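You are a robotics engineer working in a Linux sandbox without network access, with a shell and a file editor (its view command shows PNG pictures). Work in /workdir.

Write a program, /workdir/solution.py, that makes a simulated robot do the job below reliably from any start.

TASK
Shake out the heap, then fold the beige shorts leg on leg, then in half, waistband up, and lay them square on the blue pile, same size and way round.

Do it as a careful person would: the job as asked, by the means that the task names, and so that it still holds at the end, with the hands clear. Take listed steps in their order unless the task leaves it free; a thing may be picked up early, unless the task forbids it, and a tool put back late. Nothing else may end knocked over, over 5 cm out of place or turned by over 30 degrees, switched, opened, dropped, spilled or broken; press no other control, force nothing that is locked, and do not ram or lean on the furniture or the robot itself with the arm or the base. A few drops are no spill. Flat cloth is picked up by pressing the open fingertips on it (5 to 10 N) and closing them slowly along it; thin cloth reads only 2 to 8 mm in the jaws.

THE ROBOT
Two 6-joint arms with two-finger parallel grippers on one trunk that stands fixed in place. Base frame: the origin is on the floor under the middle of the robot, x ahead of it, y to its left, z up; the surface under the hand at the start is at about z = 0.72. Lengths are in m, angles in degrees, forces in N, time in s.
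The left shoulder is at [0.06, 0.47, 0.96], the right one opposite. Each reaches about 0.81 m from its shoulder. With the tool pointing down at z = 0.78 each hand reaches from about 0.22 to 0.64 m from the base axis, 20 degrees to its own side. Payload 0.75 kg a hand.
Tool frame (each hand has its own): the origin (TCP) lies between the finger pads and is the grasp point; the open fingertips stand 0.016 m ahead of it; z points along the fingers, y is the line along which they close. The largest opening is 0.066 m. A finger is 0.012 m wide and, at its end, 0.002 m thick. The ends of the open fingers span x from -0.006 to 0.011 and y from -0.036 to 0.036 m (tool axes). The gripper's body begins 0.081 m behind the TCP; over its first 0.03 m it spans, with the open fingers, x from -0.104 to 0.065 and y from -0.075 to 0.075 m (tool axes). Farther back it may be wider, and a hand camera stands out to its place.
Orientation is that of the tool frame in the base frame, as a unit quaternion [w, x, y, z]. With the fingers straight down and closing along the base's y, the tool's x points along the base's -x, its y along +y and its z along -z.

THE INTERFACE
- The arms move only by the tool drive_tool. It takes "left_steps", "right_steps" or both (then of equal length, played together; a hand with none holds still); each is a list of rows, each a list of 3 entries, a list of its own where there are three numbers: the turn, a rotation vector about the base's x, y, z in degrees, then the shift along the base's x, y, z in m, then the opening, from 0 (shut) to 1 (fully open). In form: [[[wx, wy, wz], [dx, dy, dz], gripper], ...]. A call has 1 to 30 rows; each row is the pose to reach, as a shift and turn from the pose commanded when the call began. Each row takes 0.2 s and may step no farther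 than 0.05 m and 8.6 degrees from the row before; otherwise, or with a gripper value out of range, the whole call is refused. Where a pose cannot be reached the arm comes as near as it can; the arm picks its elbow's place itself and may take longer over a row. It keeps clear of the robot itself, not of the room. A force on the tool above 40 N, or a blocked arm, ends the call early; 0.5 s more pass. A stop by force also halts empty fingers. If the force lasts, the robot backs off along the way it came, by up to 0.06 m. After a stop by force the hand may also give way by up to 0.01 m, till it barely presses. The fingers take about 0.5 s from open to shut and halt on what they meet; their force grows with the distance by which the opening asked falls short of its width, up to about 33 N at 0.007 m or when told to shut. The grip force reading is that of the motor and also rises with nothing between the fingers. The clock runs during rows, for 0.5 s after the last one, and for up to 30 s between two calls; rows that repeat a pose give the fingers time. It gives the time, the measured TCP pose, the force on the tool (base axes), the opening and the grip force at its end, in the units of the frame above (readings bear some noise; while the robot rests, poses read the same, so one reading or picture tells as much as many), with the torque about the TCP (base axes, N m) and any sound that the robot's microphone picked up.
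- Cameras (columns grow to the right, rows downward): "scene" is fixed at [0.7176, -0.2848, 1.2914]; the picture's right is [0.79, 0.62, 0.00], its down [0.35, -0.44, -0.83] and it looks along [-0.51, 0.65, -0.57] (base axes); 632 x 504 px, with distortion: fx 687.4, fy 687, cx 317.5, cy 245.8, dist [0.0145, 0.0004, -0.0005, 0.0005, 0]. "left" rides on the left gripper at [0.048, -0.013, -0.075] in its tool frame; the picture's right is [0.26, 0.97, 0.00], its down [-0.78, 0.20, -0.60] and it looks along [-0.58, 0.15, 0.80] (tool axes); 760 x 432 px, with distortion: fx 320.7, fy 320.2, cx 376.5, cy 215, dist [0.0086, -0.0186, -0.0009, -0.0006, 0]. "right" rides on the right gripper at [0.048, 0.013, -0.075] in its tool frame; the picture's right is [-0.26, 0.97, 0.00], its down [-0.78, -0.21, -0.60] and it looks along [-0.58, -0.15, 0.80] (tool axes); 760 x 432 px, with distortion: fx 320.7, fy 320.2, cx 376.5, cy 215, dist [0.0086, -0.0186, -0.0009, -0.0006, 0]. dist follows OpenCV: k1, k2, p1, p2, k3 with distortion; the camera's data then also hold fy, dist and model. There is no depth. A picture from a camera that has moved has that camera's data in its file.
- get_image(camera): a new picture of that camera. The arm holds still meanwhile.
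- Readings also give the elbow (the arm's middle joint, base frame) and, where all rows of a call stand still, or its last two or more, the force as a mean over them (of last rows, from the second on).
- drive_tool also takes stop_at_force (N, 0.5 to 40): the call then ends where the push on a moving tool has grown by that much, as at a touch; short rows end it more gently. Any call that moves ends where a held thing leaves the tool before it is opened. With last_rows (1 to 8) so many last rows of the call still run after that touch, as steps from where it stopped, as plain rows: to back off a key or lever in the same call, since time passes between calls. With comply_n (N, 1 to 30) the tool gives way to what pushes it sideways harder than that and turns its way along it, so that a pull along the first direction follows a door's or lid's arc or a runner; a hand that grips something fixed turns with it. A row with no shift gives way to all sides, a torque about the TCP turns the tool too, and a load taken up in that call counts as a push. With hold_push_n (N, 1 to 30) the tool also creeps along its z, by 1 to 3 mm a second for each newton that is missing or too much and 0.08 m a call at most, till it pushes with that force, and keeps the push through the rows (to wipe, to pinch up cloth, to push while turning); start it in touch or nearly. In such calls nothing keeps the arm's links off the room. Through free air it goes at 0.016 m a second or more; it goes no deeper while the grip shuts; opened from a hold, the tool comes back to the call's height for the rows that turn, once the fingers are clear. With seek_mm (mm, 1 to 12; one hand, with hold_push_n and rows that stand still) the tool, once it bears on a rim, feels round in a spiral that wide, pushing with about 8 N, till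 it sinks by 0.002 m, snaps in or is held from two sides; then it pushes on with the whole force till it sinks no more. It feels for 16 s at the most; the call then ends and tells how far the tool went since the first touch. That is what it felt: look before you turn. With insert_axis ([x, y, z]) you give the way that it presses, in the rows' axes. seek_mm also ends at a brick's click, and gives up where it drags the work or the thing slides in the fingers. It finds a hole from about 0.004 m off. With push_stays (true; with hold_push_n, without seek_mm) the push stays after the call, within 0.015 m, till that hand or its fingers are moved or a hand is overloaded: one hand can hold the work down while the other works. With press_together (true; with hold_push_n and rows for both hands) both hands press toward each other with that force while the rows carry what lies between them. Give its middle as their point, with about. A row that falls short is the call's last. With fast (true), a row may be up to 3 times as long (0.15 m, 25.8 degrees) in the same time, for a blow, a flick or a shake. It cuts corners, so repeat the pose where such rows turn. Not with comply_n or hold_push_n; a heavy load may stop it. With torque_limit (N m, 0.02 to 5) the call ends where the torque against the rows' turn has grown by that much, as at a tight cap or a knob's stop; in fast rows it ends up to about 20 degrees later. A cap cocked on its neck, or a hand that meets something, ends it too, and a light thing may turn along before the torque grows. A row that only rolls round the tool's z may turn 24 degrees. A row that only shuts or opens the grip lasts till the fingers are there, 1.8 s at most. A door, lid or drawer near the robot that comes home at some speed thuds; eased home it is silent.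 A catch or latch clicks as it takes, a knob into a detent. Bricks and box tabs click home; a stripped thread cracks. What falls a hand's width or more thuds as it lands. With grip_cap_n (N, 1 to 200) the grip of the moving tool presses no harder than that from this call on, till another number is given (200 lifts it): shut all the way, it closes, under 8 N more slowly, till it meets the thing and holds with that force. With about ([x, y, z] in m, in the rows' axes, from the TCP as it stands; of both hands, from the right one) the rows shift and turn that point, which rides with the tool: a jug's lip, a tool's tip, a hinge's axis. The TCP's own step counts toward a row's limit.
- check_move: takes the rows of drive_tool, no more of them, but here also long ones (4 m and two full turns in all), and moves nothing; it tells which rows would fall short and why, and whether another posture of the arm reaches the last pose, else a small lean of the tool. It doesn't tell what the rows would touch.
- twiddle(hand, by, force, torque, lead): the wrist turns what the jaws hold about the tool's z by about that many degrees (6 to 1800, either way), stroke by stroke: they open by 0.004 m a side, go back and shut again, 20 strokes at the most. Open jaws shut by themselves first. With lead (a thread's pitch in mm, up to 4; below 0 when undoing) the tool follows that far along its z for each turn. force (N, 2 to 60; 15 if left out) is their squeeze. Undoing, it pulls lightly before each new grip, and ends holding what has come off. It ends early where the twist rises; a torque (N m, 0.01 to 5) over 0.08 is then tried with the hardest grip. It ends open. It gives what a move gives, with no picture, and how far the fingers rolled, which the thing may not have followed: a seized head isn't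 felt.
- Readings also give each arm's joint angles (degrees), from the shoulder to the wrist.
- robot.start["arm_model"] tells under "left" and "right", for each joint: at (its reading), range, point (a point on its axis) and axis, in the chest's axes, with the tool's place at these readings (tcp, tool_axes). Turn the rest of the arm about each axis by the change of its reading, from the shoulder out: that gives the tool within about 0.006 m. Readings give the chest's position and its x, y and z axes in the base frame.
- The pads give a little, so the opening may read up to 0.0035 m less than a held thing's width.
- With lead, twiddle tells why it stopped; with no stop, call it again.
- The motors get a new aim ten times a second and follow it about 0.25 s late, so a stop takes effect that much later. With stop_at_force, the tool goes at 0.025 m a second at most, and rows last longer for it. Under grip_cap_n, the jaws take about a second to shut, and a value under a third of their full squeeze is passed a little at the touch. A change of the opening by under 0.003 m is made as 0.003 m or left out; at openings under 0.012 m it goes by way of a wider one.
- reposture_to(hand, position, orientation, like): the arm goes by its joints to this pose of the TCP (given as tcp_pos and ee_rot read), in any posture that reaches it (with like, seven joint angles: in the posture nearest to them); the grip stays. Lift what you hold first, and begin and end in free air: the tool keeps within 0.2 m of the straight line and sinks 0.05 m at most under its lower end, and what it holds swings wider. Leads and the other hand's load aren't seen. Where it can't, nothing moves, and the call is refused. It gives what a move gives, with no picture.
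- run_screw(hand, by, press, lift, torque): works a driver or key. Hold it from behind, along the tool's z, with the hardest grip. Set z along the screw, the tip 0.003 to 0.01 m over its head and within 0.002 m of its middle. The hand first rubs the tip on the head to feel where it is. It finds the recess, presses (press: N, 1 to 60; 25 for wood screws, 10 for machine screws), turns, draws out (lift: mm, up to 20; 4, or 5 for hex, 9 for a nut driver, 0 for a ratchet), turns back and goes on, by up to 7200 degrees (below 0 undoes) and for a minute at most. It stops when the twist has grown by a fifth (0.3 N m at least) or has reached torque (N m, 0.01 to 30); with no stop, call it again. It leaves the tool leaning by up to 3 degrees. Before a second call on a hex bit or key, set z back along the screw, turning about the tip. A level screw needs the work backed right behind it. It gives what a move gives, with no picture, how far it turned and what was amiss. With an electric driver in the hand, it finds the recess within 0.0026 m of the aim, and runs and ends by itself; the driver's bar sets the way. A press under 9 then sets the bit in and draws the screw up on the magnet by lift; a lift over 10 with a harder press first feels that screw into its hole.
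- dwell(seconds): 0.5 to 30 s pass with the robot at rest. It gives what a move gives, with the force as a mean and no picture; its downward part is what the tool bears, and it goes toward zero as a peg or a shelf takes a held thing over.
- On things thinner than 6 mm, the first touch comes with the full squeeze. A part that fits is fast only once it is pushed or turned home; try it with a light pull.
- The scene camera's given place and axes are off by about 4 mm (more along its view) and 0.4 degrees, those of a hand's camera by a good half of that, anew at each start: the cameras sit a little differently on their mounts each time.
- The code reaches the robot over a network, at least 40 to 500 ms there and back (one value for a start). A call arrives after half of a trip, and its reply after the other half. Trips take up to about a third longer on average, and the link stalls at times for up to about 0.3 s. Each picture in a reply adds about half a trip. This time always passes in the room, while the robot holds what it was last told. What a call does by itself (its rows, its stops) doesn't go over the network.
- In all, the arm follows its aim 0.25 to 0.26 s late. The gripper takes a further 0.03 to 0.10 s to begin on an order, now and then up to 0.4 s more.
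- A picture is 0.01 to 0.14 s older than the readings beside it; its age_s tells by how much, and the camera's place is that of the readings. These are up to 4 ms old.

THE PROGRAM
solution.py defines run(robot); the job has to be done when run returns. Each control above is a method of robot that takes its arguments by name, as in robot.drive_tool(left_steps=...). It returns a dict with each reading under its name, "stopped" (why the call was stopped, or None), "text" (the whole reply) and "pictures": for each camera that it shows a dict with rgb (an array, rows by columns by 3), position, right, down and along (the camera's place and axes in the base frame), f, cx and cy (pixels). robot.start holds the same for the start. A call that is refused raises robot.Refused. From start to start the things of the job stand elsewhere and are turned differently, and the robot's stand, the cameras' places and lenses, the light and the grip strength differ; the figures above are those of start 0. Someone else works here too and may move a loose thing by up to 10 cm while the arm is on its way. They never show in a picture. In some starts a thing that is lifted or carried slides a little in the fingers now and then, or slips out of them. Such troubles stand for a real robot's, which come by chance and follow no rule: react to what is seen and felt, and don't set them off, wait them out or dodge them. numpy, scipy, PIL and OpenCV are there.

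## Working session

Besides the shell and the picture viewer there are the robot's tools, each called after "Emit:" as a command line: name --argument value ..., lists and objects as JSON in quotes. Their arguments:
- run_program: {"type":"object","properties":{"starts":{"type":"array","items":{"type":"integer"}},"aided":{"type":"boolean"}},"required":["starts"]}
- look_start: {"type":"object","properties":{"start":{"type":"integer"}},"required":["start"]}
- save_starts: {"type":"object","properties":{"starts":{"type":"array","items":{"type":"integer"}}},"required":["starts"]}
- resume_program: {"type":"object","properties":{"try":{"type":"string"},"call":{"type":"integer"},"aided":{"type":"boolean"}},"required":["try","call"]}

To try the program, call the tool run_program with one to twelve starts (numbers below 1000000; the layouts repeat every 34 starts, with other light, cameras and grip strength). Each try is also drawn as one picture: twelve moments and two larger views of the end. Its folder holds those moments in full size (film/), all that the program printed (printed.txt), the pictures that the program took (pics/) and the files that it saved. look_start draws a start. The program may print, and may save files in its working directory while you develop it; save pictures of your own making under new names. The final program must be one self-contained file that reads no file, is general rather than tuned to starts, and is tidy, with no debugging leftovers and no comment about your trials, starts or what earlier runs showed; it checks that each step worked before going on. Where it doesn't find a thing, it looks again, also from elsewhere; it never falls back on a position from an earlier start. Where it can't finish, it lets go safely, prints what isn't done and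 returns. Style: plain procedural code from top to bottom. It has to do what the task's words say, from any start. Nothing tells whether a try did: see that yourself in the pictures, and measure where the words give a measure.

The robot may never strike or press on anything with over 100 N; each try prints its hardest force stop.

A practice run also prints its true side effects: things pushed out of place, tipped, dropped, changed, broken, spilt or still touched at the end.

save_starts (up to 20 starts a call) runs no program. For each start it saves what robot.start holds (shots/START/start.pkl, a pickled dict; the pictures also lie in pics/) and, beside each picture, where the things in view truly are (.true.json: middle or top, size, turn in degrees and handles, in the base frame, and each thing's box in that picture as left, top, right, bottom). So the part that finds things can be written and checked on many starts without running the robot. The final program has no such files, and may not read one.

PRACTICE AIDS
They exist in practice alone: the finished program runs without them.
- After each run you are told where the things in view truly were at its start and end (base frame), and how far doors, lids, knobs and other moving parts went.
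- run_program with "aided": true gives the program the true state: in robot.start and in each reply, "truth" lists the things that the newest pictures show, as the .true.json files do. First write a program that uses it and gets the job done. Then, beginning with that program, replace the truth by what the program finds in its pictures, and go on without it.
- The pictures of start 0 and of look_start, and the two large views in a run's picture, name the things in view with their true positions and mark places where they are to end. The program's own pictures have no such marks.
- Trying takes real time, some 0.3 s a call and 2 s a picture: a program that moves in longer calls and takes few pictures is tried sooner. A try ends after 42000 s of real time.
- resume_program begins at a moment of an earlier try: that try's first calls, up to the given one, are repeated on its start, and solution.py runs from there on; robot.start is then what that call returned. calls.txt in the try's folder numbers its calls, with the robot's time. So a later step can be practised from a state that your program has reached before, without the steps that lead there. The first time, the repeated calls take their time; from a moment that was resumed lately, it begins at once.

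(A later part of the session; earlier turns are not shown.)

```bash
cd /workdir/dev; cat b_see_030.py
```

```text
# ---------------------------------------------------------------- cameras

def finger_mask(h, shape):
    """Pixels of a hand's picture that its own fingers hide."""
    mask = np.zeros(shape, np.uint8)
    if h in HANDS:
        fingers = OPEN_FINGERS if S['reply'][h + '_width'] > HALF_OPENING else SHUT_FINGERS
        mask = cv2.dilate(cv2.fillPoly(mask, [np.array(finger) for finger in fingers], 1), disc(16))
    return (mask[:, ::-1] if h == 'right' else mask) > 0


def disc(radius):
    return cv2.getStructuringElement(cv2.MORPH_ELLIPSE, (2 * int(radius) + 1,) * 2)


def colour_kinds(rgb):
    """The colour class of each pixel, with red and blue balanced on the table's green."""
    r, g, b = cv2.split(cv2.GaussianBlur(rgb, (0, 0), 1.0) + 3)
    burnt = r > 250
    green = (r < 0.95 * g) & (b < g) & (r + b < 1.82 * g) & (g > 60)
    darkest, redness = 45, 0.96
    if green.sum() > 2000:
        gain = np.clip(np.sqrt(1.08 / np.median(b[green] / r[green])), 0.92, 1.05)
        r, b, darkest = r / gain, b * gain, max(darkest, 0.42 * np.median(g[green]))
        redness = np.clip(1.2 * np.median(r[green] / g[green]), 0.96, 1.02)
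    kind = np.zeros(r.shape, np.uint8)
    kind[(b > 1.06 * r) & (b > 1.02 * g) & (b > 35)] = GREY_BLUE
    kind[(b > 1.3 * r) & (b > 1.2 * g) & (b > 35)] = BLUE
    kind[(r < 0.95 * g) & (b < 0.99 * g) & (r + b < 1.86 * g) & (g > 28)] = GREEN
    kind[(r > redness * g) & (b < 0.93 * r) & (r > darkest) | burnt] = TAN
    return kind


def make_view(h, picture):
    """A picture with its colour classes and the joint readings that go with it."""
    view = dict(picture, hand=h, place=np.array(picture['position'], float),
                axes=np.array([picture['right'], picture['down'], picture['along']], float),
                lens=np.array([[picture['f'], 0, picture['cx']], [0, picture['fy'], picture['cy']], [0, 0, 1]]),
                dist=np.array(picture['dist'], float))
    view['given'] = view['place'], view['axes']
    if h in HANDS:
        sign = -SIDE[h]
        view['joints'] = np.array(S['reply'][h + '_joint angles'])[[0, 1, 3, 4, 5, 6]] * [sign, 1, 1, sign, 1, sign]
    view['kind'] = colour_kinds(np.asarray(picture['rgb'], np.float32))
    view['kind'][finger_mask(h, view['kind'].shape)] = HIDDEN
    view['rim'] = green_rim(view)
    return view


def camera_rays(view, pixels):
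    flat = cv2.undistortPoints(np.array(pixels, float).reshape(-1, 1, 2), view['lens'], view['dist']).reshape(-1, 2)
    return unit(np.c_[flat, np.ones(len(flat))])


def project(view, points):
    local = (np.asarray(points) - view['place']) @ view['axes'].T
    depth = np.maximum(local[..., 2], 1e-4)
    x, y = np.clip(local[..., 0] / depth, -9, 9), np.clip(local[..., 1] / depth, -9, 9)
    k1, k2, p1, p2, k3 = view['dist']
    r = np.minimum(x * x + y * y, 2.5)
    gain = 1 + k1 * r + k2 * r ** 2 + k3 * r ** 3
    return np.stack([view['cx'] + view['f'] * (x * gain + 2 * p1 * x * y + p2 * (r + 2 * x * x)),
                     view['cy'] + view['fy'] * (y * gain + p1 * (r + 2 * y * y) + 2 * p2 * x * y)], -1)


def green_rim(view):
    """Rays to the borders of the table's green, and the normal of the plane each border runs in."""
    green = cv2.morphologyEx(np.uint8(view['kind'] == GREEN), cv2.MORPH_OPEN, disc(1))
    clear = cv2.erode(np.uint8(~np.isin(view['kind'], (HIDDEN, BLUE))), disc(5), borderValue=0)
    here, ahead = [np.zeros((1, 2))], [np.ones((1, 2))]
    for line in cv2.findContours(green, cv2.RETR_LIST, cv2.CHAIN_APPROX_NONE)[0]:
        line = line[:, 0]
        if len(line) > 100:
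            after, before = np.roll(line, -8, 0), np.roll(line, 8, 0)
            straight = np.linalg.norm((after + before) / 2 - line, axis=1) < 1.3
            keep = straight & (clear[line[:, 1], line[:, 0]] > 0) & (np.arange(len(line)) % 5 == 0)
            along = unit(after - before)
            border = line + 0.5 * along[:, ::-1] * [-1, 1]
            here.append(border[keep])
            ahead.append((border + along)[keep])
    rays = camera_rays(view, np.vstack(here))
    return rays, unit(np.cross(rays, camera_rays(view, np.vstack(ahead))))


def box_corners(box):
    """Corners of (x, y, length, width, yaw), anticlockwise."""
    half = np.array([[1, 1], [-1, 1], [-1, -1], [1, -1]]) * box[2:4] / 2
    return box[:2] + half[:, :1] * towards(box[4]) + half[:, 1:] * towards(box[4] + 90)


def place_of(box):
    return box[[0, 1, 4]]


def landmarks(place, table, board):
    """The edges of table and board that border on green as seen from place: their two ends."""
    edges = []
    for box, top in ((table, TABLE), (board, TABLE + BOARD_THICKNESS)):
        if box is not None:
            corners = box_corners(box)
            for a, b in zip(corners, np.roll(corners, -1, 0)):
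                z = TABLE if (place[:2] - a) @ towards(heading(b - a) - 90) > 0 else top
                edges.append([at(a, z), at(b, z)][::1 if box is table else -1])
    return np.array(edges)


def match_edges(view, place, axes, edges, tolerance):
    """For each border ray, the edge it lies on, or -1."""
    rays, normals = view['rim'][0] @ axes, view['rim'][1] @ axes
    a, b = edges[:, 0] - place, edges[:, 1] - place
    planes = unit(np.cross(a, b))
    miss = np.abs(rays @ planes.T)
    miss[(rays @ np.cross(planes, a).T < 0) | (rays @ np.cross(b, planes).T < 0) | (normals @ planes.T < 0.975)] = 9
    return np.where(miss.min(1) < tolerance, miss.argmin(1), -1)


def edge_misses(view, place, axes, edges, match):
    planes = unit(np.cross(edges[:, 0] - place, edges[:, 1] - place))
    return (view['rim'][0][match >= 0] @ axes * planes[match[match >= 0]]).sum(1)


def true_camera(view, errors):
    """Place and axes of a camera, and how far its tool is off, given joint and mount errors."""
    place, axes = view['given']
    shift, turn = np.zeros(3), np.eye(3)
    if 'joints' in view:
        read, true = forward(view['hand'], view['joints']), forward(view['hand'], view['joints'] + errors[6:])
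        shift, turn = true[0] - read[0], true[1] @ read[1].T
        place = true[0] + turn @ (place - read[0])
    axes = cv2.Rodrigues(np.radians(errors[3:6]))[0] @ axes @ turn.T
    return place + errors[:3] @ axes, axes, shift


def calibrate(views, tolerances):
    """Fits the table, the board and each camera's errors so that all views agree on their edges."""
    mount = [0.0025] * 3 + [0.25] * 3
    spread = {'table': [0.05, 0.2, 0.05, 0.2, 1], 'board': [0.02] * 4 + [5], 'scene': [0.004] * 3 + [0.4] * 3,
              'left': mount + [1, 1, 1, 3, 3, 3], 'right': mount + [1, 1, 1, 3, 3, 3]}
    fit = S['fit']
    names = list(fit)
    cuts = np.cumsum([len(fit[name]) for name in names])[:-1]
    scale = np.concatenate([spread[name] for name in names])
    prior = np.concatenate([fit[name] * (name in ('table', 'board')) for name in names])

    def sights(x):
        guess = dict(zip(names, np.split(x, cuts)))
        for view in views:
            place, axes, shift = true_camera(view, guess[view['hand']])
            yield (view, place, axes, landmarks(place, guess['table'], guess.get('board'))), shift

    def misfit(x, matches, weights, tolerance):
        parts = [(x - prior) / scale]
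        for (sight, shift), match, weight in zip(sights(x), matches, weights):
            parts += [weight * np.arcsinh(edge_misses(*sight, match) * 8 / tolerance), shift / 0.012]
        return np.concatenate(parts)

    x = np.concatenate([fit[name] for name in names])
    for tolerance in tolerances:
        matches = [match_edges(*sight, tolerance) for sight, _ in sights(x)]
        weights = [np.sqrt(4 / (12 + np.bincount(m + 1)))[m[m >= 0] + 1] for m in matches]
        x = least_squares(misfit, x, x_scale=scale, max_nfev=4, args=(matches, weights, tolerance)).x
    fit.update(zip(names, np.split(x, cuts)))
    for view in views:
        view['place'], view['axes'], _ = true_camera(view, fit[view['hand']])


def settle(view):
    """Applies the calibration to a new view and trims its turn to the edges that it shows."""
    place, axes, _ = true_camera(view, S['fit'][view['hand']])
    edges = landmarks(place, S['fit']['table'], None)
    match = match_edges(view, place, axes, edges, 0.015)
    weight = np.sqrt(4 / (30 + np.bincount(match + 1)))[match[match >= 0] + 1]

    def misfit(turn):
        misses = edge_misses(view, place, cv2.Rodrigues(turn)[0] @ axes, edges, match)
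        return np.r_[weight * np.arcsinh(misses / 0.003), turn / 0.003]

    view['place'], view['axes'] = place, cv2.Rodrigues(least_squares(misfit, np.zeros(3), x_scale=0.003).x)[0] @ axes
    return view


# ---------------------------------------------------------------- maps of the table top

def to_cell(xy):
    return (np.asarray(xy)[..., :2] - MAP_ORIGIN) / CELL


def to_table(cell):
    return np.asarray(cell) * CELL + MAP_ORIGIN


def cells_of(mask):
    return to_table(np.argwhere(mask)[:, ::-1])


def polygon_mask(corners):
    return cv2.fillPoly(np.zeros(MAP_SHAPE, np.uint8), [np.int32(np.round(to_cell(corners)))], 1) > 0


def box_mask(box, margin=0.0):
    return polygon_mask(box_corners(box + np.array([0, 0, 2, 2, 0]) * margin))


def morph(mask, operation, radius):
    return cv2.morphologyEx(np.uint8(mask), operation, disc(round(radius / CELL))) > 0


def depth_in(mask):
    """How far inside the mask each cell lies; below zero outside."""
    inside, outside = (cv2.distanceTransform(np.uint8(part), cv2.DIST_L2, 5) for part in (mask, ~mask))
    return (inside - outside) * CELL


def sample(mask, points):
    cell = np.clip(np.round(to_cell(points)).astype(int), 0, np.array(MAP_SHAPE[::-1]) - 1)
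    return mask[cell[..., 1], cell[..., 0]]


def top_view(view, z, layer='kind'):
    """The picture as it falls on the level z, cell by cell."""
    rows, columns = np.mgrid[1.5:MAP_SHAPE[0]:4, 1.5:MAP_SHAPE[1]:4]
    pixels = project(view, np.dstack([to_table(np.dstack([columns, rows])), np.full(rows.shape, z)]))
    pixels = cv2.resize(np.float32(pixels), MAP_SHAPE[::-1])
    return cv2.remap(view[layer], pixels, None, cv2.INTER_NEAREST, borderValue=HIDDEN)


def blobs(mask):
    """The filled connected parts of a mask, largest first."""
    lines = cv2.findContours(np.uint8(mask), cv2.RETR_EXTERNAL, cv2.CHAIN_APPROX_NONE)[0]
    lines = sorted((line for line in lines if cv2.contourArea(line) * CELL ** 2 > 0.004), key=cv2.contourArea)
    return [cv2.drawContours(np.zeros(MAP_SHAPE, np.uint8), [line], 0, 1, -1) > 0 for line in lines[::-1]]


def outline(mask):
    lines = cv2.findContours(np.uint8(mask), cv2.RETR_EXTERNAL, cv2.CHAIN_APPROX_NONE)[0]
    return to_table(max(lines, key=len)[::-1, 0])


def fit_box(mask):
    """The smallest box around a mask, its length running away from the robot."""
    centre, size, yaw = cv2.minAreaRect(np.float32(outline(mask)))
    quarters = round(yaw / 90)
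    return np.array([*centre, *np.roll(size, quarters) + CELL, yaw - 90 * quarters])


def guess_table(views):
    """A first box around the green that the views show."""
    kinds = np.array([top_view(view, TABLE) for view in views])
    found = blobs((kinds == GREEN).sum(0) > 0.4 * (kinds != HIDDEN).sum(0))
    if not found:
        return None
    green = cells_of(found[0])
    near, far = np.percentile(green[:, 0], [10, 90]) @ np.array([[9, -1], [-1, 9]]) / 8
    rays = [(view['place'], view['rim'][0] @ view['axes']) for view in views]
    ys = np.concatenate([place[1] + (TABLE - place[2]) * (ray[:, 1] / ray[:, 2])[ray[:, 2] < -0.4] for place, ray in rays])
    right, left = np.percentile(ys, [2.5, 99])
    return np.array([(near + far) / 2, (left + right) / 2, far - near, left - right, 0])


def find_pile(views):
    """Where the top of the blue pile is, or None."""
    kinds = np.array([top_view(view, TABLE + PILE_HEIGHT - 0.005) for view in views])
    blue = np.isin(kinds, (BLUE, GREY_BLUE)).sum(0) > 2 * np.isin(kinds, (GREEN, TAN)).sum(0)
    deep = (kinds == BLUE).sum(0) / np.maximum((kinds != HIDDEN).sum(0), 1)
    found = [blob for blob in blobs(morph(blue & box_mask(S['fit']['table']), cv2.MORPH_OPEN, 0.008))
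             if deep[blob].sum() * CELL ** 2 > 0.015]
    return max(found, key=lambda blob: deep[blob].mean(), default=None)


def guess_board(views, pile):
    """A first box around the board under the pile."""
    kinds = np.array([top_view(view, TABLE + BOARD_THICKNESS) for view in views])
    wood = (kinds == TAN).sum(0) > np.maximum(2 * (kinds == GREEN).sum(0), 0.2 * (kinds != HIDDEN).sum(0))
    board = morph(wood & box_mask(pile, 0.035) | box_mask(pile, 0.004), cv2.MORPH_CLOSE, 0.01)
    return fit_box(morph(board, cv2.MORPH_OPEN, 0.06))
```

```bash
cd /workdir/dev; cat c_find_030.py; cat devlib.py; cat e26.py; cat edit.py
```

```text
def find_cloth(views):
    """Where the beige cloth covers the table, and where bare table was seen."""
    kinds = np.array([top_view(view, TABLE + 0.006) for view in views])
    bare = morph((kinds == GREEN).any(0), cv2.MORPH_OPEN, 0.004)
    tan = (kinds == TAN).any(0) & ~bare & box_mask(S['fit']['table'], -0.006) & ~box_mask(S['fit']['board'], 0.008)
    found = blobs(morph(morph(tan, cv2.MORPH_CLOSE, 0.002), cv2.MORPH_OPEN, 0.002))
    warmth = np.zeros(MAP_SHAPE)
    for view, kind in zip(views, kinds):
        rgb = top_view(view, TABLE + 0.006, 'rgb') + 3.0
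        warmth += (kind == TAN) * (1 - rgb[..., 2] / rgb[..., 0])
    warmth /= np.maximum((kinds == TAN).sum(0), 1)
    found = [blob for blob in found if cells_of(blob)[:, 1].min() < S['fit']['board'][1]]
    return max(found, key=lambda blob: (warmth[blob] ** 2).sum()) if found else None, bare


def find_corners(cloth, bare):
    """The corners of the cloth's outline that stand against bare table."""
    line = outline(cloth)
    length = np.r_[0, np.cumsum(np.linalg.norm(np.diff(line[::2], axis=0), axis=1))]
    line = np.stack([np.interp(np.arange(0, length[-1], CELL), length, axis) for axis in line[::2].T], 1)
    back, ahead = unit(np.roll(line, 7, 0) - line), unit(np.roll(line, -7, 0) - line)
    opening = (heading(back.T) - heading(ahead.T)) % 360
    near_bare = morph(bare, cv2.MORPH_DILATE, 0.008)
    corners = []
    for i in np.flatnonzero(opening < 140):
        if np.roll(opening, 8 - i)[:17].argmin() != 8:
            continue
        arms = [line[(i + way_round * np.arange(3, 17)) % len(line)] for way_round in (1, -1)]
        edges = [unit(arm[7:].mean(0) - arm[:7].mean(0)) for arm in arms]
        angle = (heading(edges[1]) - heading(edges[0])) % 360
        if not 40 < angle < 135 or sample(near_bare, np.vstack(arms)).mean() < 0.8:
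            continue
        reach = np.linalg.solve(np.array([edges[0], -edges[1]]).T, arms[1].mean(0) - arms[0].mean(0))
        point = arms[0].mean(0) + reach[0] * edges[0]
        runs = []
        for way_round, edge in zip((1, -1), edges):
            rest = line[(i + way_round * np.arange(4, 120)) % len(line)] - point
            astray = np.abs(rest @ towards(heading(edge) + 90)) > 0.002 + 0.1 * np.abs(rest @ edge)
            runs.append(CELL * (4 + np.r_[astray, True].argmax()))
        ring = point + 0.045 * towards(np.arange(0, 360, 5)).T
        corners.append({'point': point, 'edges': edges, 'angle': angle, 'runs': runs,
                        'blunt': np.linalg.norm(line - point, axis=1).min(), 'crowd': sample(cloth, ring).mean()})
    return corners


def find_tip(cloth, point, outward):
    """The bit of the cloth near point that lies farthest outward, as a list of one corner or of none."""
    cells = cells_of(cloth)
    near = cells[np.linalg.norm(cells - point, axis=1) < 0.07]
    if len(near) == 0:
        return []
    tip = near[near @ outward > (near @ outward).max() - CELL].mean(0)
    inward = heading(cells[np.linalg.norm(cells - tip, axis=1) < 0.035].mean(0) - tip)
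    return [{'point': tip, 'edges': [towards(inward - 45), towards(inward + 45)], 'blunt': 0.0}]


def roundness(corner):
    """Small for the sharp square corner of a waistband, large for a fold."""
    return corner['blunt'] / 0.002 + abs(corner['angle'] - 90) / 12 + abs(corner['crowd'] - 0.26) / 0.04


def edge_point(cloth, point, outward, lane=0.012):
    """Where the cloth ends on the way outward through point."""
    along, across = np.meshgrid(np.arange(-0.07, 0.07, CELL), np.linspace(-lane, lane, 7))
    inside = sample(cloth, point + along[..., None] * outward + across[..., None] * towards(heading(outward) + 90))
    return point + outward * (along[inside].max() if inside.any() else 0.0)


def edge_line(cloth, a, b):
    """A place on the edge that runs about from a to b with the cloth on its left, headed along it."""
    outward = towards(heading(b - a) - 90)
    edge = np.array([edge_point(cloth, a + (b - a) * s, outward, CELL) for s in np.linspace(0.08, 0.92, 20)])
    fit = cv2.fitLine(np.float32(edge), cv2.DIST_L1, 0, 1e-4, 1e-4).ravel()
    return np.r_[fit[2:], heading(fit[:2] * np.sign(fit[:2] @ (b - a)))]


def waist_ends(cloth, left, right):
    """The two ends of the waistband's edge, which lies towards the robot from about left to about right."""
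    edge, ends = edge_line(cloth, left, right), []
    outward = towards(edge[2] - 90)
    for guess, sideways in ((left, -towards(edge[2])), (right, towards(edge[2]))):
        end = within(edge, (seen_from(edge, guess)[0], 0.024))
        end = edge_point(cloth, end, sideways, 0.006) + 0.024 * outward
        ends.append(edge_point(cloth, end - 0.022 * sideways, outward) + 0.022 * sideways)
    return ends


def find_inseam(view, hem, down):
    """Where the legs meet on the line of the hems: at the sharpest line that runs along them."""
    offsets = np.arange(0.1, -0.1, -CELL / 2)
    line = hem + offsets[:, None] * towards(heading(down) + 90)
    grid = line - np.arange(0.012, 0.09, CELL)[:, None, None] * down
    pixels = np.float32(project(view, np.dstack([grid, np.full(grid.shape[:2], TABLE + 0.012)])))
    strip = np.log(cv2.remap(np.float32(view['rgb'][..., 0]) + 10, pixels, None, cv2.INTER_LINEAR, borderMode=cv2.BORDER_REPLICATE))
    fine, coarse = (cv2.GaussianBlur(strip, (0, 0), blur, sigmaY=2) for blur in (1.2, 2.4))
    sharp = cv2.GaussianBlur(((fine - coarse) ** 2).mean(0)[None], (0, 0), 12)[0]
    return line[min(np.argmax(sharp * (1 - (offsets / 0.1) ** 2) ** 2), np.argmax(offsets < -0.045))]


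def fold_corner(cloth, planned):
    """Where the second fold is to meet the first one, headed down the legs of the doubled shorts."""
    place = planned
    for _ in range(2):
        fold = edge_line(cloth, *within(place, [(-0.2, 0), (0.06, 0)]))
        waist, hem = (edge_line(cloth, *within(place, end)) for end in ([(-RISE, 0.18), (-RISE, 0.04)], [(LEG, 0.07), (LEG, 0.25)]))
        along = seen_from(fold, [waist[:2], hem[:2], planned[:2]])[:, 0] + [S['pile'][2], -LEG - 0.004, -0.004] - ROLL
        place = np.r_[within(fold, (np.clip(along[0], np.median(along) - 0.008, np.median(along) + 0.008), 0)), fold[2]]
    note('along', along - along[2])  # DEV
    return place


def misfit(cloth, shape, ignored=False):
    """How far the cloth sticks out of an outline or falls short of it, away from the board and the ignored cells."""
    inside, counted = polygon_mask(shape), ~(box_mask(S['fit']['board'], 0.03) | ignored)
    return max(-depth_in(a)[b & counted].min(initial=0) for a, b in ((inside, cloth), (cloth, inside)))


def doubled_misfit(cloth, place):
    """The same for the outline of shorts that lie leg on leg."""
    middle = within(place, DOUBLED.mean(0))
    shape = DOUBLED - DOUBLED.mean(0)
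    return misfit(cloth, within(best_fit(np.float32(cloth) * 2 - 1, shape, np.r_[middle, place[2]], middle, 0.3, 15), shape))


def cloth_shift(view, cloth, point):
    """How far the cloth's outline near point lies from its place in the map; None if it is gone."""
    kind, centre, span = top_view(view, TABLE + 0.008), tuple(np.round(to_cell(point))), 12
    tan = (kind == TAN) & ~box_mask(S['fit']['board'], 0.012)
    seen = cv2.getRectSubPix(np.float32(tan) - np.isin(kind, (GREEN, BLUE, GREY_BLUE)), (49, 49), centre)
    if np.abs(seen).sum() < 200:
        return np.zeros(2)
    known = cv2.getRectSubPix(np.float32(cloth) * 2 - 1, (49 + 2 * span,) * 2, centre)
    agreement = cv2.matchTemplate(known, seen, cv2.TM_CCORR).ravel() / np.abs(seen).sum()
    shifts = (span - np.mgrid[:2 * span + 1, :2 * span + 1][::-1].reshape(2, -1).T) * CELL
    best = np.argmax(agreement - 2.5 * np.linalg.norm(shifts, axis=1))
    note('track', np.round(shifts[best] * 1000), float(agreement[best]))  # DEV
    return shifts[best] if agreement[best] > 0.55 else None


def cast(view, line, height, level):
    """The cells of a level that the view shows in line with an outline this high above the table."""
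    eye = view['place']
    return polygon_mask(eye[:2] + (line - eye[:2]) * (eye[2] - level) / (eye[2] - TABLE - height))


def cloth_evidence(views, level):
    """Cell by cell, 1 where the views show cloth at this level, -1 where they show none, 0 where they can't tell."""
    seen = np.zeros(MAP_SHAPE, np.float32)
    for view in views:
        kind, top = top_view(view, level), cast(view, within(place_of(S['pile']), S['shape']), PILE_HEIGHT, level)
        wood = morph(cast(view, box_corners(S['fit']['board']), BOARD_THICKNESS, level) & ~top, cv2.MORPH_DILATE, 0.006)
        seen += np.float32((kind == TAN) & ~wood) - np.isin(kind, (GREEN, BLUE))
    return np.clip(seen, -1, 1)


def basket_evidence(views):
    """The same for the grey basket, at the level of its rim."""
    seen, level = np.zeros(MAP_SHAPE, np.float32), TABLE + BASKET_HEIGHT
    for view in views:
        kind, table = top_view(view, level), cast(view, box_corners(S['fit']['table']), 0, level)
        seen += np.isin(kind, (BLUE, GREY_BLUE)) | (kind == 0) & morph(table, cv2.MORPH_ERODE, 0.01)
        seen -= 4 * (kind == GREEN) + (kind == TAN)
    return np.clip(seen, -1, 1) * (box_mask(S['fit']['table'], 0.03) & ~box_mask(S['fit']['board'], 0.08))


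def find_basket(views):
    """A box around the basket's rim, or None."""
    grey = morph(morph(basket_evidence(views) > 0, cv2.MORPH_CLOSE, 0.006), cv2.MORPH_OPEN, 0.04)
    found = [blob for blob in blobs(grey) if cells_of(blob)[:, 1].max() < S['fit']['board'][1]]
    return fit_box(found[0]) if found else None


def best_fit(seen, shape, guess, pivot, stiffness, span=35):
    """The place near guess where an outline covers most evidence; it turns freely about pivot, and shifts against stiffness."""
    half, fits = 125, []
    patch = cv2.getRectSubPix(cv2.GaussianBlur(seen, (0, 0), 4), (2 * (half + span) + 1,) * 2, tuple(to_cell(guess)))
    shifts = (np.mgrid[:2 * span + 1, :2 * span + 1][::-1].reshape(2, -1).T - span) * CELL
    for turn in range(-25, 26):
        line = np.int32(np.round(within(np.array([half, half, guess[2] + turn]), shape / CELL)))
        stencil = cv2.fillPoly(np.zeros((2 * half + 1,) * 2, np.float32), [line], 1)
        swing = within(np.r_[pivot, turn], guess[:2] - pivot) - guess[:2]
        score = cv2.matchTemplate(patch, stencil, cv2.TM_CCORR).ravel() - stiffness * ((shifts - swing) ** 2).sum(1) / CELL ** 2
        fits.append((score.max() - 0.3 * turn ** 2, guess + np.r_[shifts[score.argmax()], turn]))
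    return max(fits, key=lambda fit: fit[0])[1]


def find_shape(views, guess, pivot, stiffness, lifted=False):
    """The place near guess of cloth with the pile's outline; its near edge is left out if that is lifted."""
    on_pile = sample(box_mask(S['pile']), within(guess, 0.7 * S['shape'])).mean()
    seen = cloth_evidence(views, TABLE + 0.012 + PILE_HEIGHT * on_pile)
    if lifted:
        seen[box_mask(np.r_[within(guess, (-0.17, 0)), 0.2, 0.5, guess[2]])] = 0
    return best_fit(seen, S['shape'], guess, pivot, stiffness)
import time,pickle,warnings
warnings.filterwarnings('ignore')
T0=time.time(); TR={}; LOG=[]; D={'tag':'survey'}
def note(*a):
    with open('log.txt','a') as f: print('[%d|%.1f]'%(time.time()-T0,S['reply']['time_s']),*[np.round(x,3).tolist() if isinstance(x,(np.ndarray,float)) else x for x in a],file=f)
def report(tag,hands=HANDS):
    r=S['reply']
    for h in hands:
        m=measured(h); note(tag,h,m[0],'err',np.round((m[0]-S[h][0])*1000).astype(int),'r',np.round(np.degrees((S[h][1].inv()*m[1]).as_rotvec()),1),'Fz',r[h+'_force'][2],'w',r[h+'_width']*1000,'g',r[h+'_grasp_force'])
def absorb(r):
    for t in r.get('truth',[]) or []:
        if t['name'].startswith('folded') and t['centre'][2]<0.745: continue
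        TR[t['name']]=t
def truth(tag=''):
    t=TR.get('beige shorts')
    if t: note('  TRUTH',tag,t['own_corners'],'neck',t['neck'],'top',t['top_z'],'open',t['lies_open'],{k:v for k,v in t.items() if k not in('name','box','own_corners','neck','centre','top_z','lies_open','corners')} or '',t['corners'] if tag in('folded','end') else '')
    return t
def tag(t): D['tag']=t
def record(h,r,tag=None):
    absorb(r)
    LOG.append(dict(h=h,tag=tag or D['tag'],truth=dict(TR),t=S['reply']['time_s'],reply={k:v for k,v in S['reply'].items() if k not in('pictures','text','truth')}))
    pickle.dump(LOG,open('log.pkl','wb'))
    pickle.dump({k:v for k,v in S.items() if k in('fit','near','shape','basket','pile','middle','hints')},open('state.pkl','wb'))
def snap(h,tag):
    r=S['robot'].get_image(camera=h); record(h,r,tag); return truth(tag) if any(t['name']=='beige shorts' for t in r.get('truth') or []) else None
def dev_start():
    robot=S['robot']
    for h in HANDS+('scene',): record(h,robot.start,'start')
    D['v']=v=int(abs(robot.start['left_tcp_pos'][0])*1e4); globals().update(variant(v)); note('start',v,variant(v))
def dev_corner(corners,idx,every=None,held=None):
    t=TR.get('beige shorts')
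    def miss(c): return min(np.linalg.norm(c['point']-t['own_corners'][i][:2]) for i in idx) if t else 0
    truth(D['tag'])
    for c in (corners if every is None else every)[:6]: note('   corner','*' if miss(c)<.033 else ' ',c['point'],*(('tip',) if 'angle' not in c else (round(c['angle']),'round',round(roundness(c),1))),'span',0. if held is None else float(np.linalg.norm(at(c['point'],TABLE)-held)))
    if corners and miss(corners[0])>0.033: note('VISION WRONG',corners[0]['point'])
    return [c for c in corners if miss(c)<=0.033]
def dev_corners(): return TR['beige shorts']['own_corners']+[TR['beige shorts']['neck']] if 'beige shorts' in TR else np.zeros((4,3))
def dev_hang(): pass
def dev_bites(*a): note('bites',[(b[0].round(3).tolist(),None if b[2] is None else (round(heading(b[2].apply([-1,0,0]))),round(np.degrees(np.arccos(-.99999*b[2].apply(UP)[2]))))) for b in a])
def dev_astray(a,attempt): return a
DEV_END=620
def variant(v):
    return {'LEVER':0.3} if v%2==0 else {}
class DevStop(Exception): pass
_record=record
def record(*a):
    _record(*a)
    if S['reply']['time_s']>DEV_END+60*(D['tag'] in('basket','carry','end','final')) and not globals().get('MOCK'): raise DevStop
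_so=shake_out
def shake_out():
    D['restarts']=D.get('restarts',-1)+1; note('PASS',D['restarts'])
    return _so()
_fs=fold_and_stack
def fold_and_stack():
    r=_fs(); note('RESULT',r); return r
_run=run
def run(robot):
    try: _run(robot)
    except DevStop: print('dev stop')
import re
def swap(s,name,new):
    m=re.search(r'^def %s\(.*?(?=^def |^# ----|\Z)'%name,s,re.S|re.M); assert m,name
    return s[:m.start()]+(new.strip('\n')+'\n\n\n' if new else '')+s[m.end():]
def rep(s,a,b):
    assert s.count(a)==1,(s.count(a),a)
    return s.replace(a,b)
```

```bash
cd /workdir/dev; sed -n 1,400p d_job_030.py
```

```text
# ---------------------------------------------------------------- looking

def picture(h):
    reply = S['robot'].get_image(camera=h)
    record(h, reply)  # DEV
    view = make_view(h, reply['pictures'][h])
    return settle(view) if 'board' in S['fit'] else view


def rest_way(h):
    p = np.array([0.33, 0.42 * SIDE[h], 1.08])
    return way(p, radial(h, p, 15, 60 * SIDE[h]), 1, 0.12, by_joints=True)


def look_way(h, xy, height, swing=0):
    """Waypoint from which the hand's camera sees xy from above, between its fingers."""
    for lean_to in azimuth(h, xy) + SIDE[h] * np.arange(swing, -41, -10):
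        for lean in range(47, 100, 4):
            tool = orient(lean_to + 155 * SIDE[h], lean, lean_to)
            ray = tool.apply([-0.78, 0.13 * SIDE[h], 0.62])
            p = at(xy, TABLE) + ray * height / ray[2] - tool.apply([0.048, -0.013 * SIDE[h], -0.075])
            if reachable(h, p, tool, 0.025):
                return way(p, tool, 1, 0.12, by_joints=True)
    note('NO LOOK', h, xy)  # DEV
    return rest_way(h)


def look(targets, height, swings=(0,), parked=()):
    """Pictures from above of each hand's target."""
    views = []
    for swing in swings:
        ways = {h: [look_way(h, xy, height, swing)] for h, xy in targets.items()}
        move({**ways, **{h: [rest_way(h)] for h in parked}}, hold=1)
        views += [picture(h) for h in targets]
    return views


def watch():
    """A picture of the pile and what lies beside it, from the right hand high on its own side."""
    wrist = at(SHOULDER['right'][:2] + 0.4 * towards(azimuth('right', S['pile'])), 1.38)
    tool = radial('right', wrist, 15 + np.degrees(np.arctan2(distance('right', S['pile']) - 0.53, 0.55)), -150)
    if (tool * S['right'][1].inv()).magnitude() > np.radians(5):
        move({'right': [way(wrist + HAND * tool.apply(UP), tool, 1, 0.12, by_joints=True)]}, hold=1)
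    return picture('right')


def survey():
    """Looks round, calibrates the cameras and finds table, pile, heap and basket."""
    views = [make_view(h, start) for h, start in S['robot'].start['pictures'].items()]
    for rise in (0.0, 0.1):
        for x, y, z, lean, twist in SURVEY_POSES:
            move({h: [way([x, y * SIDE[h], z + rise], radial(h, [x, y * SIDE[h]], lean, twist * SIDE[h]), 1, 0.1)]
                  for h in HANDS}, hold=1)
            views += [picture(h) for h in HANDS]
        table = guess_table(views)
        if table is None:
            continue
        S['fit']['table'] = table
        calibrate(views, (0.15, 0.08, 0.04))
        pile = find_pile(views)
        if pile is None:
            continue
        S['fit']['board'] = guess_board(views, fit_box(pile))
        calibrate(views, (0.04, 0.02))
        cloth, pile = find_cloth(views)[0], find_pile(views)
        if cloth is None or pile is None:
            continue
        S['pile'], S['middle'], S['basket'] = fit_box(pile), cells_of(cloth).mean(0), find_basket(views)
        S['shape'] = seen_from(place_of(S['pile']), outline(pile))
        S['clutter'] = np.zeros(MAP_SHAPE, bool) if S['basket'] is None else box_mask(S['basket'], 0.008)
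        S['near'] = np.sort(box_corners(S['fit']['table'])[:, 0])[:2].mean()
        note('survey', S['near'], S['basket'], S['pile'], S['fit']['left'][6:].round(1), S['fit']['right'][6:].round(1))  # DEV
        return True
    return False


# ---------------------------------------------------------------- handling cloth

def touch_point(xy, tool, level=TABLE):
    """Where the TCP is when the fingertips touch this level at xy."""
    axes = tool.as_matrix()
    tip = TIP_DEPTH * axes[:, 2]
    return at(xy - tip[:2], level - tip[2] - min(0.011 * axes[2, 0], -0.006 * axes[2, 0]))


def clears_clutter(p, tool):
    """Whether the gripper keeps off what else stands on the table."""
    body = p + tool.apply(GRIPPER)
    return not (sample(S['clutter'], body) & (body[:, 2] < TABLE + BASKET_HEIGHT + 0.005)).any()


def has_room(p, tool):
    """Whether the gripper and the wrist keep off the clutter and off the robot's own stand."""
    along = tool.apply(UP)[0]
    return p[0] - 0.07 * along > NEAREST and p[0] - 0.29 * along > NEAREST - 0.08 and clears_clutter(p, tool)


def clears_left_arm(left, p, tool):
    """Whether the right gripper keeps to the right of the left arm in its pose left."""
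    wrist = (left[0] - 0.27 * left[1].apply(UP))[:2]
    body = p + tool.apply([[0, 0, -HAND], [-0.085, 0, -0.11]])
    return seen_from(np.r_[wrist, azimuth('left', wrist)], body[:, :2])[:, 1].max() < -0.095


def pinch_tool(h, places, yaws, leeway=30, best_lean=0, left=None):
    """The tool with level fingertips and about the best lean that reaches the places, its pads about along one of yaws."""
    choices = [(abs(off) * 20 / max(leeway, 1) + abs(lean - best_lean) + 25 * rank, yaw + off, lean)
               for rank, yaw in enumerate(yaws) for off in range(-leeway, leeway + 1, 10) for lean in range(-36, 46, 4)]
    for _, yaw, lean in sorted(choices):
        tool = orient(yaw, lean, yaw if abs(wrap(yaw - azimuth(h, places[0]))) < 90 else yaw + 180)
        if all(has_room(p, tool) and reachable(h, p - 0.01 * UP, tool, 0.012) and (not left or clears_left_arm(left, p, tool))
               for p in (touch_point(xy, tool) for xy in places)):
            return tool
    return None


def edge_bite(h, point, outward, yaws, **limits):
    """A pinch over an edge: one finger pins the cloth, the other sweeps in from beside it."""
    start = point + outward * (HALF_OPENING - BITE)
    places = [start, start - outward * SWEEP]
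    return places + [pinch_tool(h, places, yaws, **limits)]


def ridge_bite(h, edge, outward, yaw, inset, offs=range(0, 91, 10), left=None):
    """A pinch of all layers next to an edge: both fingers stand on the cloth, with the pads as near yaw as the arm allows."""
    for off in offs:
        place = edge - outward * max(inset, MARGIN + HALF_OPENING * towards(off)[1])
        tool = pinch_tool(h, [place], [yaw - SIDE[h] * off], 0, left=left)
        if tool is not None:
            break
    return [place, place - 0.002 * outward, tool]


def corner_bite(h, corner, facing, depth, **limits):
    """A pinch across the tip of a corner."""
    inward = unit(sum(corner['edges']))
    place = corner['point'] + inward * (depth + corner['blunt'])
    return [place, place + 0.003 * inward, pinch_tool(h, [place], [heading(inward) + facing], 50, **limits)]


def holds(hands, least=0.0005, most=0.035):
    return all(least < S['reply'][h + '_width'] < most for h in hands)


def has_time():
    """Whether it is early enough to shake the shorts out once more."""
    return S['reply']['time_s'] < PATIENCE


def press(touch):
    """Sinks the fingertips of each hand onto its touch point till they push on the cloth."""
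    for h in touch:
        S['sent'][h] = reading(h)
    push = {'hold': 5, 'tries': 1, 'hold_push_n': PUSH, 'insert_axis': [0, 0, -1]}
    if not move({h: [way(touch[h] + 0.004 * UP, rows=3)] for h in touch}, **push):
        move({h: [way(rows=3)] for h in touch}, **push)
    report('press', touch)  # DEV
    for h in touch:
        S[h][0] = at(S[h][0], measured(h)[0][2] - 0.005)
        S['sent'][h] = with_errors(h, *S[h][:2], -1)


def pinch(bites, cloth=None, opening=1.0, trust=1.0, level=TABLE):
    """Presses the open fingertips down and closes them; a bite is where they land, where they meet, and the tool."""
    if any(tool is None for _, _, tool in bites.values()):
        note('no tool', {h: b[0].round(3) for h, b in bites.items()})  # DEV
        return False
    S['facing'].update({h: 90 * np.sign(tool.apply([-1, 0, 0])[1]) for h, (_, _, tool) in bites.items()})
    touch = {h: touch_point(start - SKID * towards(azimuth(h, start)), tool, level) for h, (start, _, tool) in bites.items()}
    ways = {}
    for h, (_, _, tool) in bites.items():
        back = -tool.apply(UP) if cloth is not None and tool.apply([1, 0, 0])[2] < 0 else UP
        above = way(touch[h] + 0.09 * back + 0.08 * UP, tool, 1, 0.11, by_joints=True)
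        ways[h] = [above if turn == h else way() for turn in bites] + [way(touch[h] + 0.09 * back)]
    if not move(ways):
        return False
    tag('hover')  # DEV
    for h in bites if cloth is not None else ():
        shift = cloth_shift(picture(h), cloth, bites[h][0])
        if shift is None:
            return False
        touch[h][:2] += trust * shift
    move({h: [way(touch[h] + 0.055 * UP, grip=opening), way(touch[h] + 0.025 * UP)] for h in bites})
    report('low', bites)  # DEV
    press(touch)
    meet = {h: S[h][0] + at(end - start, 0) for h, (start, end, _) in bites.items()}
    move({h: [way(meet[h], grip=0.15, rows=5), way(meet[h] + 0.006 * UP, grip=0)] for h in bites}, hold=1, grip_cap_n=200)
    report('shut', bites)  # DEV
    move({h: [way(meet[h] + 0.012 * UP, grip=0), way(rows=2), way(meet[h] + 0.05 * UP, rows=2)] for h in bites},
         grip_cap_n=SQUEEZE)
    report('lift', bites)  # DEV
    if not holds(bites, 0.0012):
        release(bites)
        return False
    return True


def release(hands, away=np.zeros(2), rise=0.0):
    """Opens the fingers, and on leaving wipes what stood up between them down towards away."""
    ways = {}
    for h in hands:
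        p, tool = S[h][:2]
        ways[h] = []
        for far, up, grip, rows in ((0.01, 0.002 + rise, 0.55, 3), (0.04, 0.01 + rise, 0.55, 3), (0.048, 0.05, 0.55, 2),
                                    (0.03, 0.13, 1, 2)):
            pose = np.maximum(p + at(far * away, up), [min(p[0], NEAREST + 0.01), -1, 0]), tool
            if not (reachable(h, *pose) and clears_clutter(*pose)):
                pose = carry(h, pose[0] + GRIP_DEPTH * tool.apply(UP), tool_yaw(h), lean=30)['pose'][:2]
            ways[h].append(way(*pose, grip, rows=rows))
    move(ways, grip_cap_n=200)


def set_back(hands, shift=np.zeros(2)):
    """Lowers what was just pinched onto the table again, and lets go."""
    move({h: [way(S[h][0] + at(shift, -0.035), rows=3)] for h in hands})
    release(hands)


def pinch_layers(bites, cloth, thickness):
    """Pinches, and again with a hand whose jaws read too thin or too thick; whether they read thick enough in the end."""
    for attempt, depth in enumerate((0.0, 0.004, 0.011, 0.018)):
        amiss = {h: [point + depth * (not holds([h], BULKY)) * unit(end - start) for point in (start, end)] + [tool]
                 for h, (start, end, tool) in bites.items() if not holds([h], thickness, BULKY if attempt < 3 else 0.035)}
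        if not amiss:
            break
        held = [h for h in amiss if holds([h])]
        if held:
            set_back(held)
        pinch(amiss, cloth if len(amiss) == len(bites) else None)
    return holds(bites, thickness)


def carry(h, tip, yaw, step=0.048, lean=0):
    """Waypoint that brings the fingertips to tip, or as far above it as the clutter asks for."""
    for rise in np.arange(0, 0.13, 0.01):
        p, tool = reach_pose(h, np.r_[max(tip[0], STAND), tip[1], tip[2] + rise], yaw, lean)
        if all(clears_clutter(p + at(0.02 * towards(angle), -0.012), tool) for angle in range(0, 360, 90)):
            break
    return way(p, tool, step=step)


def tool_yaw(h):
    """The yaw that the hand's tool would have if it stood upright, counted on from the arm's own heading."""
    _, _, z, w = (S[h][1] * DOWN.inv()).as_quat()
    return azimuth(h, S[h][0]) + wrap(2 * np.degrees(np.arctan2(z, w)) - azimuth(h, S[h][0]))


def dangle(xy, z, step, twist=-80, swing=-30):
    """Waypoint for the left hand while the shorts hang from it."""
    return way(*reach_pose('left', at(xy, z), azimuth('left', xy) + twist, 42, swing), step=step, by_joints=True)


def shake(hands, times, hold=1):
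    move({h: [way(S[h][0] - 0.1 * k * UP, step=0.12) for _ in range(times) for k in (1, 0)] for h in hands}, hold=hold)
    report('shake', hands)  # DEV
    return holds(hands)


def carry_between(span, stations):
    """Carries an edge between the hands; a station is its middle, its yaw, the row length and the tools' lean."""
    move({h: [carry(h, middle + at(SIDE[h] * span / 2 * towards(yaw + 90), 0), yaw + S['facing'][h], step, lean)
              for middle, yaw, step, lean in stations] for h in HANDS})
    return holds(HANDS)


def fling(lane):
    """Shakes the shorts by their waistband, swings them out along the lane and draws them back to its start."""
    far = max((s for s in np.arange(0.2, 0.42, 0.01)
               if all(distance(h, within(lane, (s, SIDE[h] * WAIST_SPAN / 2))) < FARTHEST for h in HANDS)), default=0.2)
    stroke = np.interp(far, (0.25, 0.33), (0.35, 0.3))
    track = [(far - stroke, 1.31, 0.08, 57), (far, 1.27, stroke / 2.9, 66), (far + 0.008, 1.265, 0.1, 66),
             (far + 0.008, 1.16, 0.12, 63), (far - 0.03, 1.06, 0.12, 54), (0.13, 0.86, 0.07, 27), (0.03, 0.77, 0.045, 0),
             (0, TABLE + 0.012, 0.03, 0)]
    stations = [(at(within(lane, (s, 0)), z), lane[2], step, lean) for s, z, step, lean in track]
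    if not (carry_between(WAIST_SPAN - 0.05, [([0.36, lane[1], 1.0], 0, 0.06, 30)])
            and carry_between(WAIST_SPAN, stations[:1]) and shake(HANDS, 3, 2)):
        return False
    note('fling', lane, float(far))  # DEV
    return carry_between(WAIST_SPAN, stations[1:])


def free_lane():
    """The place from which the table is free for the open shorts, between the pile and the basket."""
    pile, basket = box_corners(S['fit']['board'])[2, 1], cells_of(S['clutter'])[:, 1].max(initial=-1)
    return np.array([max(0.31, S['near'] + 0.08), min(pile - 0.225, np.clip(basket + 0.19, 0.03, 0.07)), 5])


def put_down():
    """Shakes out what the hands still hold and draws it down onto the table; marks the held point as the next to take."""
    lane, held = free_lane(), [h for h in HANDS if holds([h])]
    if len(held) == 2:
        span = np.linalg.norm(fingertip('left') - fingertip('right'))
        carry_between(span, [(at(within(lane, (0.12, 0)), 1.0), 0, 0.06, 33)])
        release(['right'])
    for h in held[:1]:
        points = [at(within(lane, (s, -0.04)), TABLE + z) for s, z in CORNER_TRACK]
        move({OTHER[h]: [rest_way(OTHER[h])]})
        move({h: [carry(h, at(fingertip(h), max(fingertip(h)[2], 1.05)), tool_yaw(h)), carry(h, points[0], tool_yaw(h), 0.08)]})
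        shake([h], 2)
        move({h: [carry(h, p, tool_yaw(h), 0.06) for p in points[1:]]})
        S['tip'], S['middle'] = (fingertip(h)[:2], -towards(lane[2])), within(lane, (0.16, 0))
        release([h], -towards(lane[2]))


# ---------------------------------------------------------------- making room

def mark_basket(place):
    S['basket'][[0, 1, 4]] = place
    S['clutter'] = box_mask(S['basket'], 0.008)


def see_basket():
    """Looks for the basket about where it was left; whether it was seen."""
    tag('basket')  # DEV
    guess, shape = place_of(S['basket']), box_corners(S['basket'] * [0, 0, 1, 1, 0])
    for height, swing in ((0.5, 0), (0.58, -20)):
        seen = basket_evidence(look({'right': guess[:2]}, height, (swing,), ['left']))
        place = best_fit(seen, shape, guess, guess[:2], 0.3, 60)
        note('basket', place, [TR.get('work basket', {}).get(k) for k in ('centre', 'yaw')])  # DEV
        if seen[polygon_mask(within(place, shape))].mean() > 0.45:
            mark_basket(place)
            return True
    return False


def wall_pose(place):
    """The pose in which the right hand holds the near end of the basket's right wall when the basket is at place."""
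    p = at(within(place, [0.05, 0] - S['basket'][2:4] / 2), TABLE + BASKET_HEIGHT - 0.014)
    tools = [orient(place[2], lean, place[2]) for lean in sorted(range(0, 57, 2), key=lambda lean: abs(lean - 32))]
    return p, next((tool for tool in tools if reachable('right', p, tool, 0.008)), tools[0])


def slide_basket(goal):
    """The right hand slides the basket by its wall to the place goal; whether it was then seen there."""
    for _ in range(3):
        poses = [wall_pose(place) for place in np.linspace(place_of(S['basket']), goal, 5)]
        p, tool = poses[0]
        if move({'right': [way(p + 0.1 * UP, tool, 1, 0.11, by_joints=True), way(p + 0.05 * UP), way(p, rows=2)]}, tries=1):
            move({'right': [way(grip=0, rows=4)]}, hold=1, grip_cap_n=WALL_GRIP)
        if holds(['right']):
            move({'right': [way(*pose, step=0.03) for pose in poses[1:]]})
            mark_basket(goal)
        p, tool = S['right'][:2]
        move({'right': [way(grip=0.7, rows=3), way(p + 0.06 * (UP - tool.apply(UP)), rows=3)]}, grip_cap_n=200)
        if not see_basket():
            return False
        if np.linalg.norm(S['basket'][:2] - goal[:2]) < 0.025 and abs(S['basket'][4] - goal[2]) < 12:
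            return True
    return False


def far_corner():
    """The place in the table's far right corner where the basket is out of the way."""
    table = S['fit']['table']
    return np.r_[within(place_of(table), ((table - S['basket'])[2:4] / 2 - 0.012) * [1, -1]), table[4]]


# ---------------------------------------------------------------- shaking out

def see_heap(spread, attempt):
    """Where the cloth lies and where the table is bare; a heap is seen from close by, spread shorts by both hands."""
    if not spread:
        return find_cloth(look({'left': S['middle']}, 0.42 + 0.04 * attempt, (0, SWING), ['right']))
    views = look({h: S['middle'] + [0.01, 0.16 * SIDE[h]] for h in HANDS}, 0.52 + 0.02 * attempt)
    move({h: [rest_way(h)] for h in HANDS})
    return find_cloth(views)


def take_first_corner():
    """The left hand pinches the marked corner, else the one most like the waistband's; the right one fetches it if need be."""
    spread = S['tip'] is not None
    for attempt in range(5):
        tag('heap')  # DEV
        cloth, bare = see_heap(spread or attempt > 2, attempt)
        if cloth is None:
            continue
        S['middle'] = cells_of(cloth).mean(0)
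        corners = (find_tip(cloth, *S['tip']) if S['tip'] else []) + sorted(find_corners(cloth, bare), key=roundness)
        dev_corner(corners, (2, 3))  # DEV
        choices = ((h, corner, corner_bite(h, corner, facing, 0.016)) for corner in corners[:4]
                   for h, facing in (('left', 180), ('right', 0), ('right', 180)))
        h, corner, bite = next((choice for choice in choices if choice[2][2] is not None), (None,) * 3)
        if not (bite and pinch({h: bite}, cloth, 0.72, 0)):
            S['tip'] = S['tip'] if attempt < 2 else None
        elif h == 'right':
            put_down()
        elif attempt >= 2 or holds([h], most=ONE_CORNER):
            return True
        else:
            outward = -unit(sum(corner['edges']))
            S['tip'] = corner['point'] + 0.03 * outward, outward
            set_back([h], 0.03 * outward)
    return False


def far_corners(cloth, bare, goal):
    """The corners near goal that may end the waistband, whose other end the left hand holds."""
    held, found = fingertip('left'), []
```

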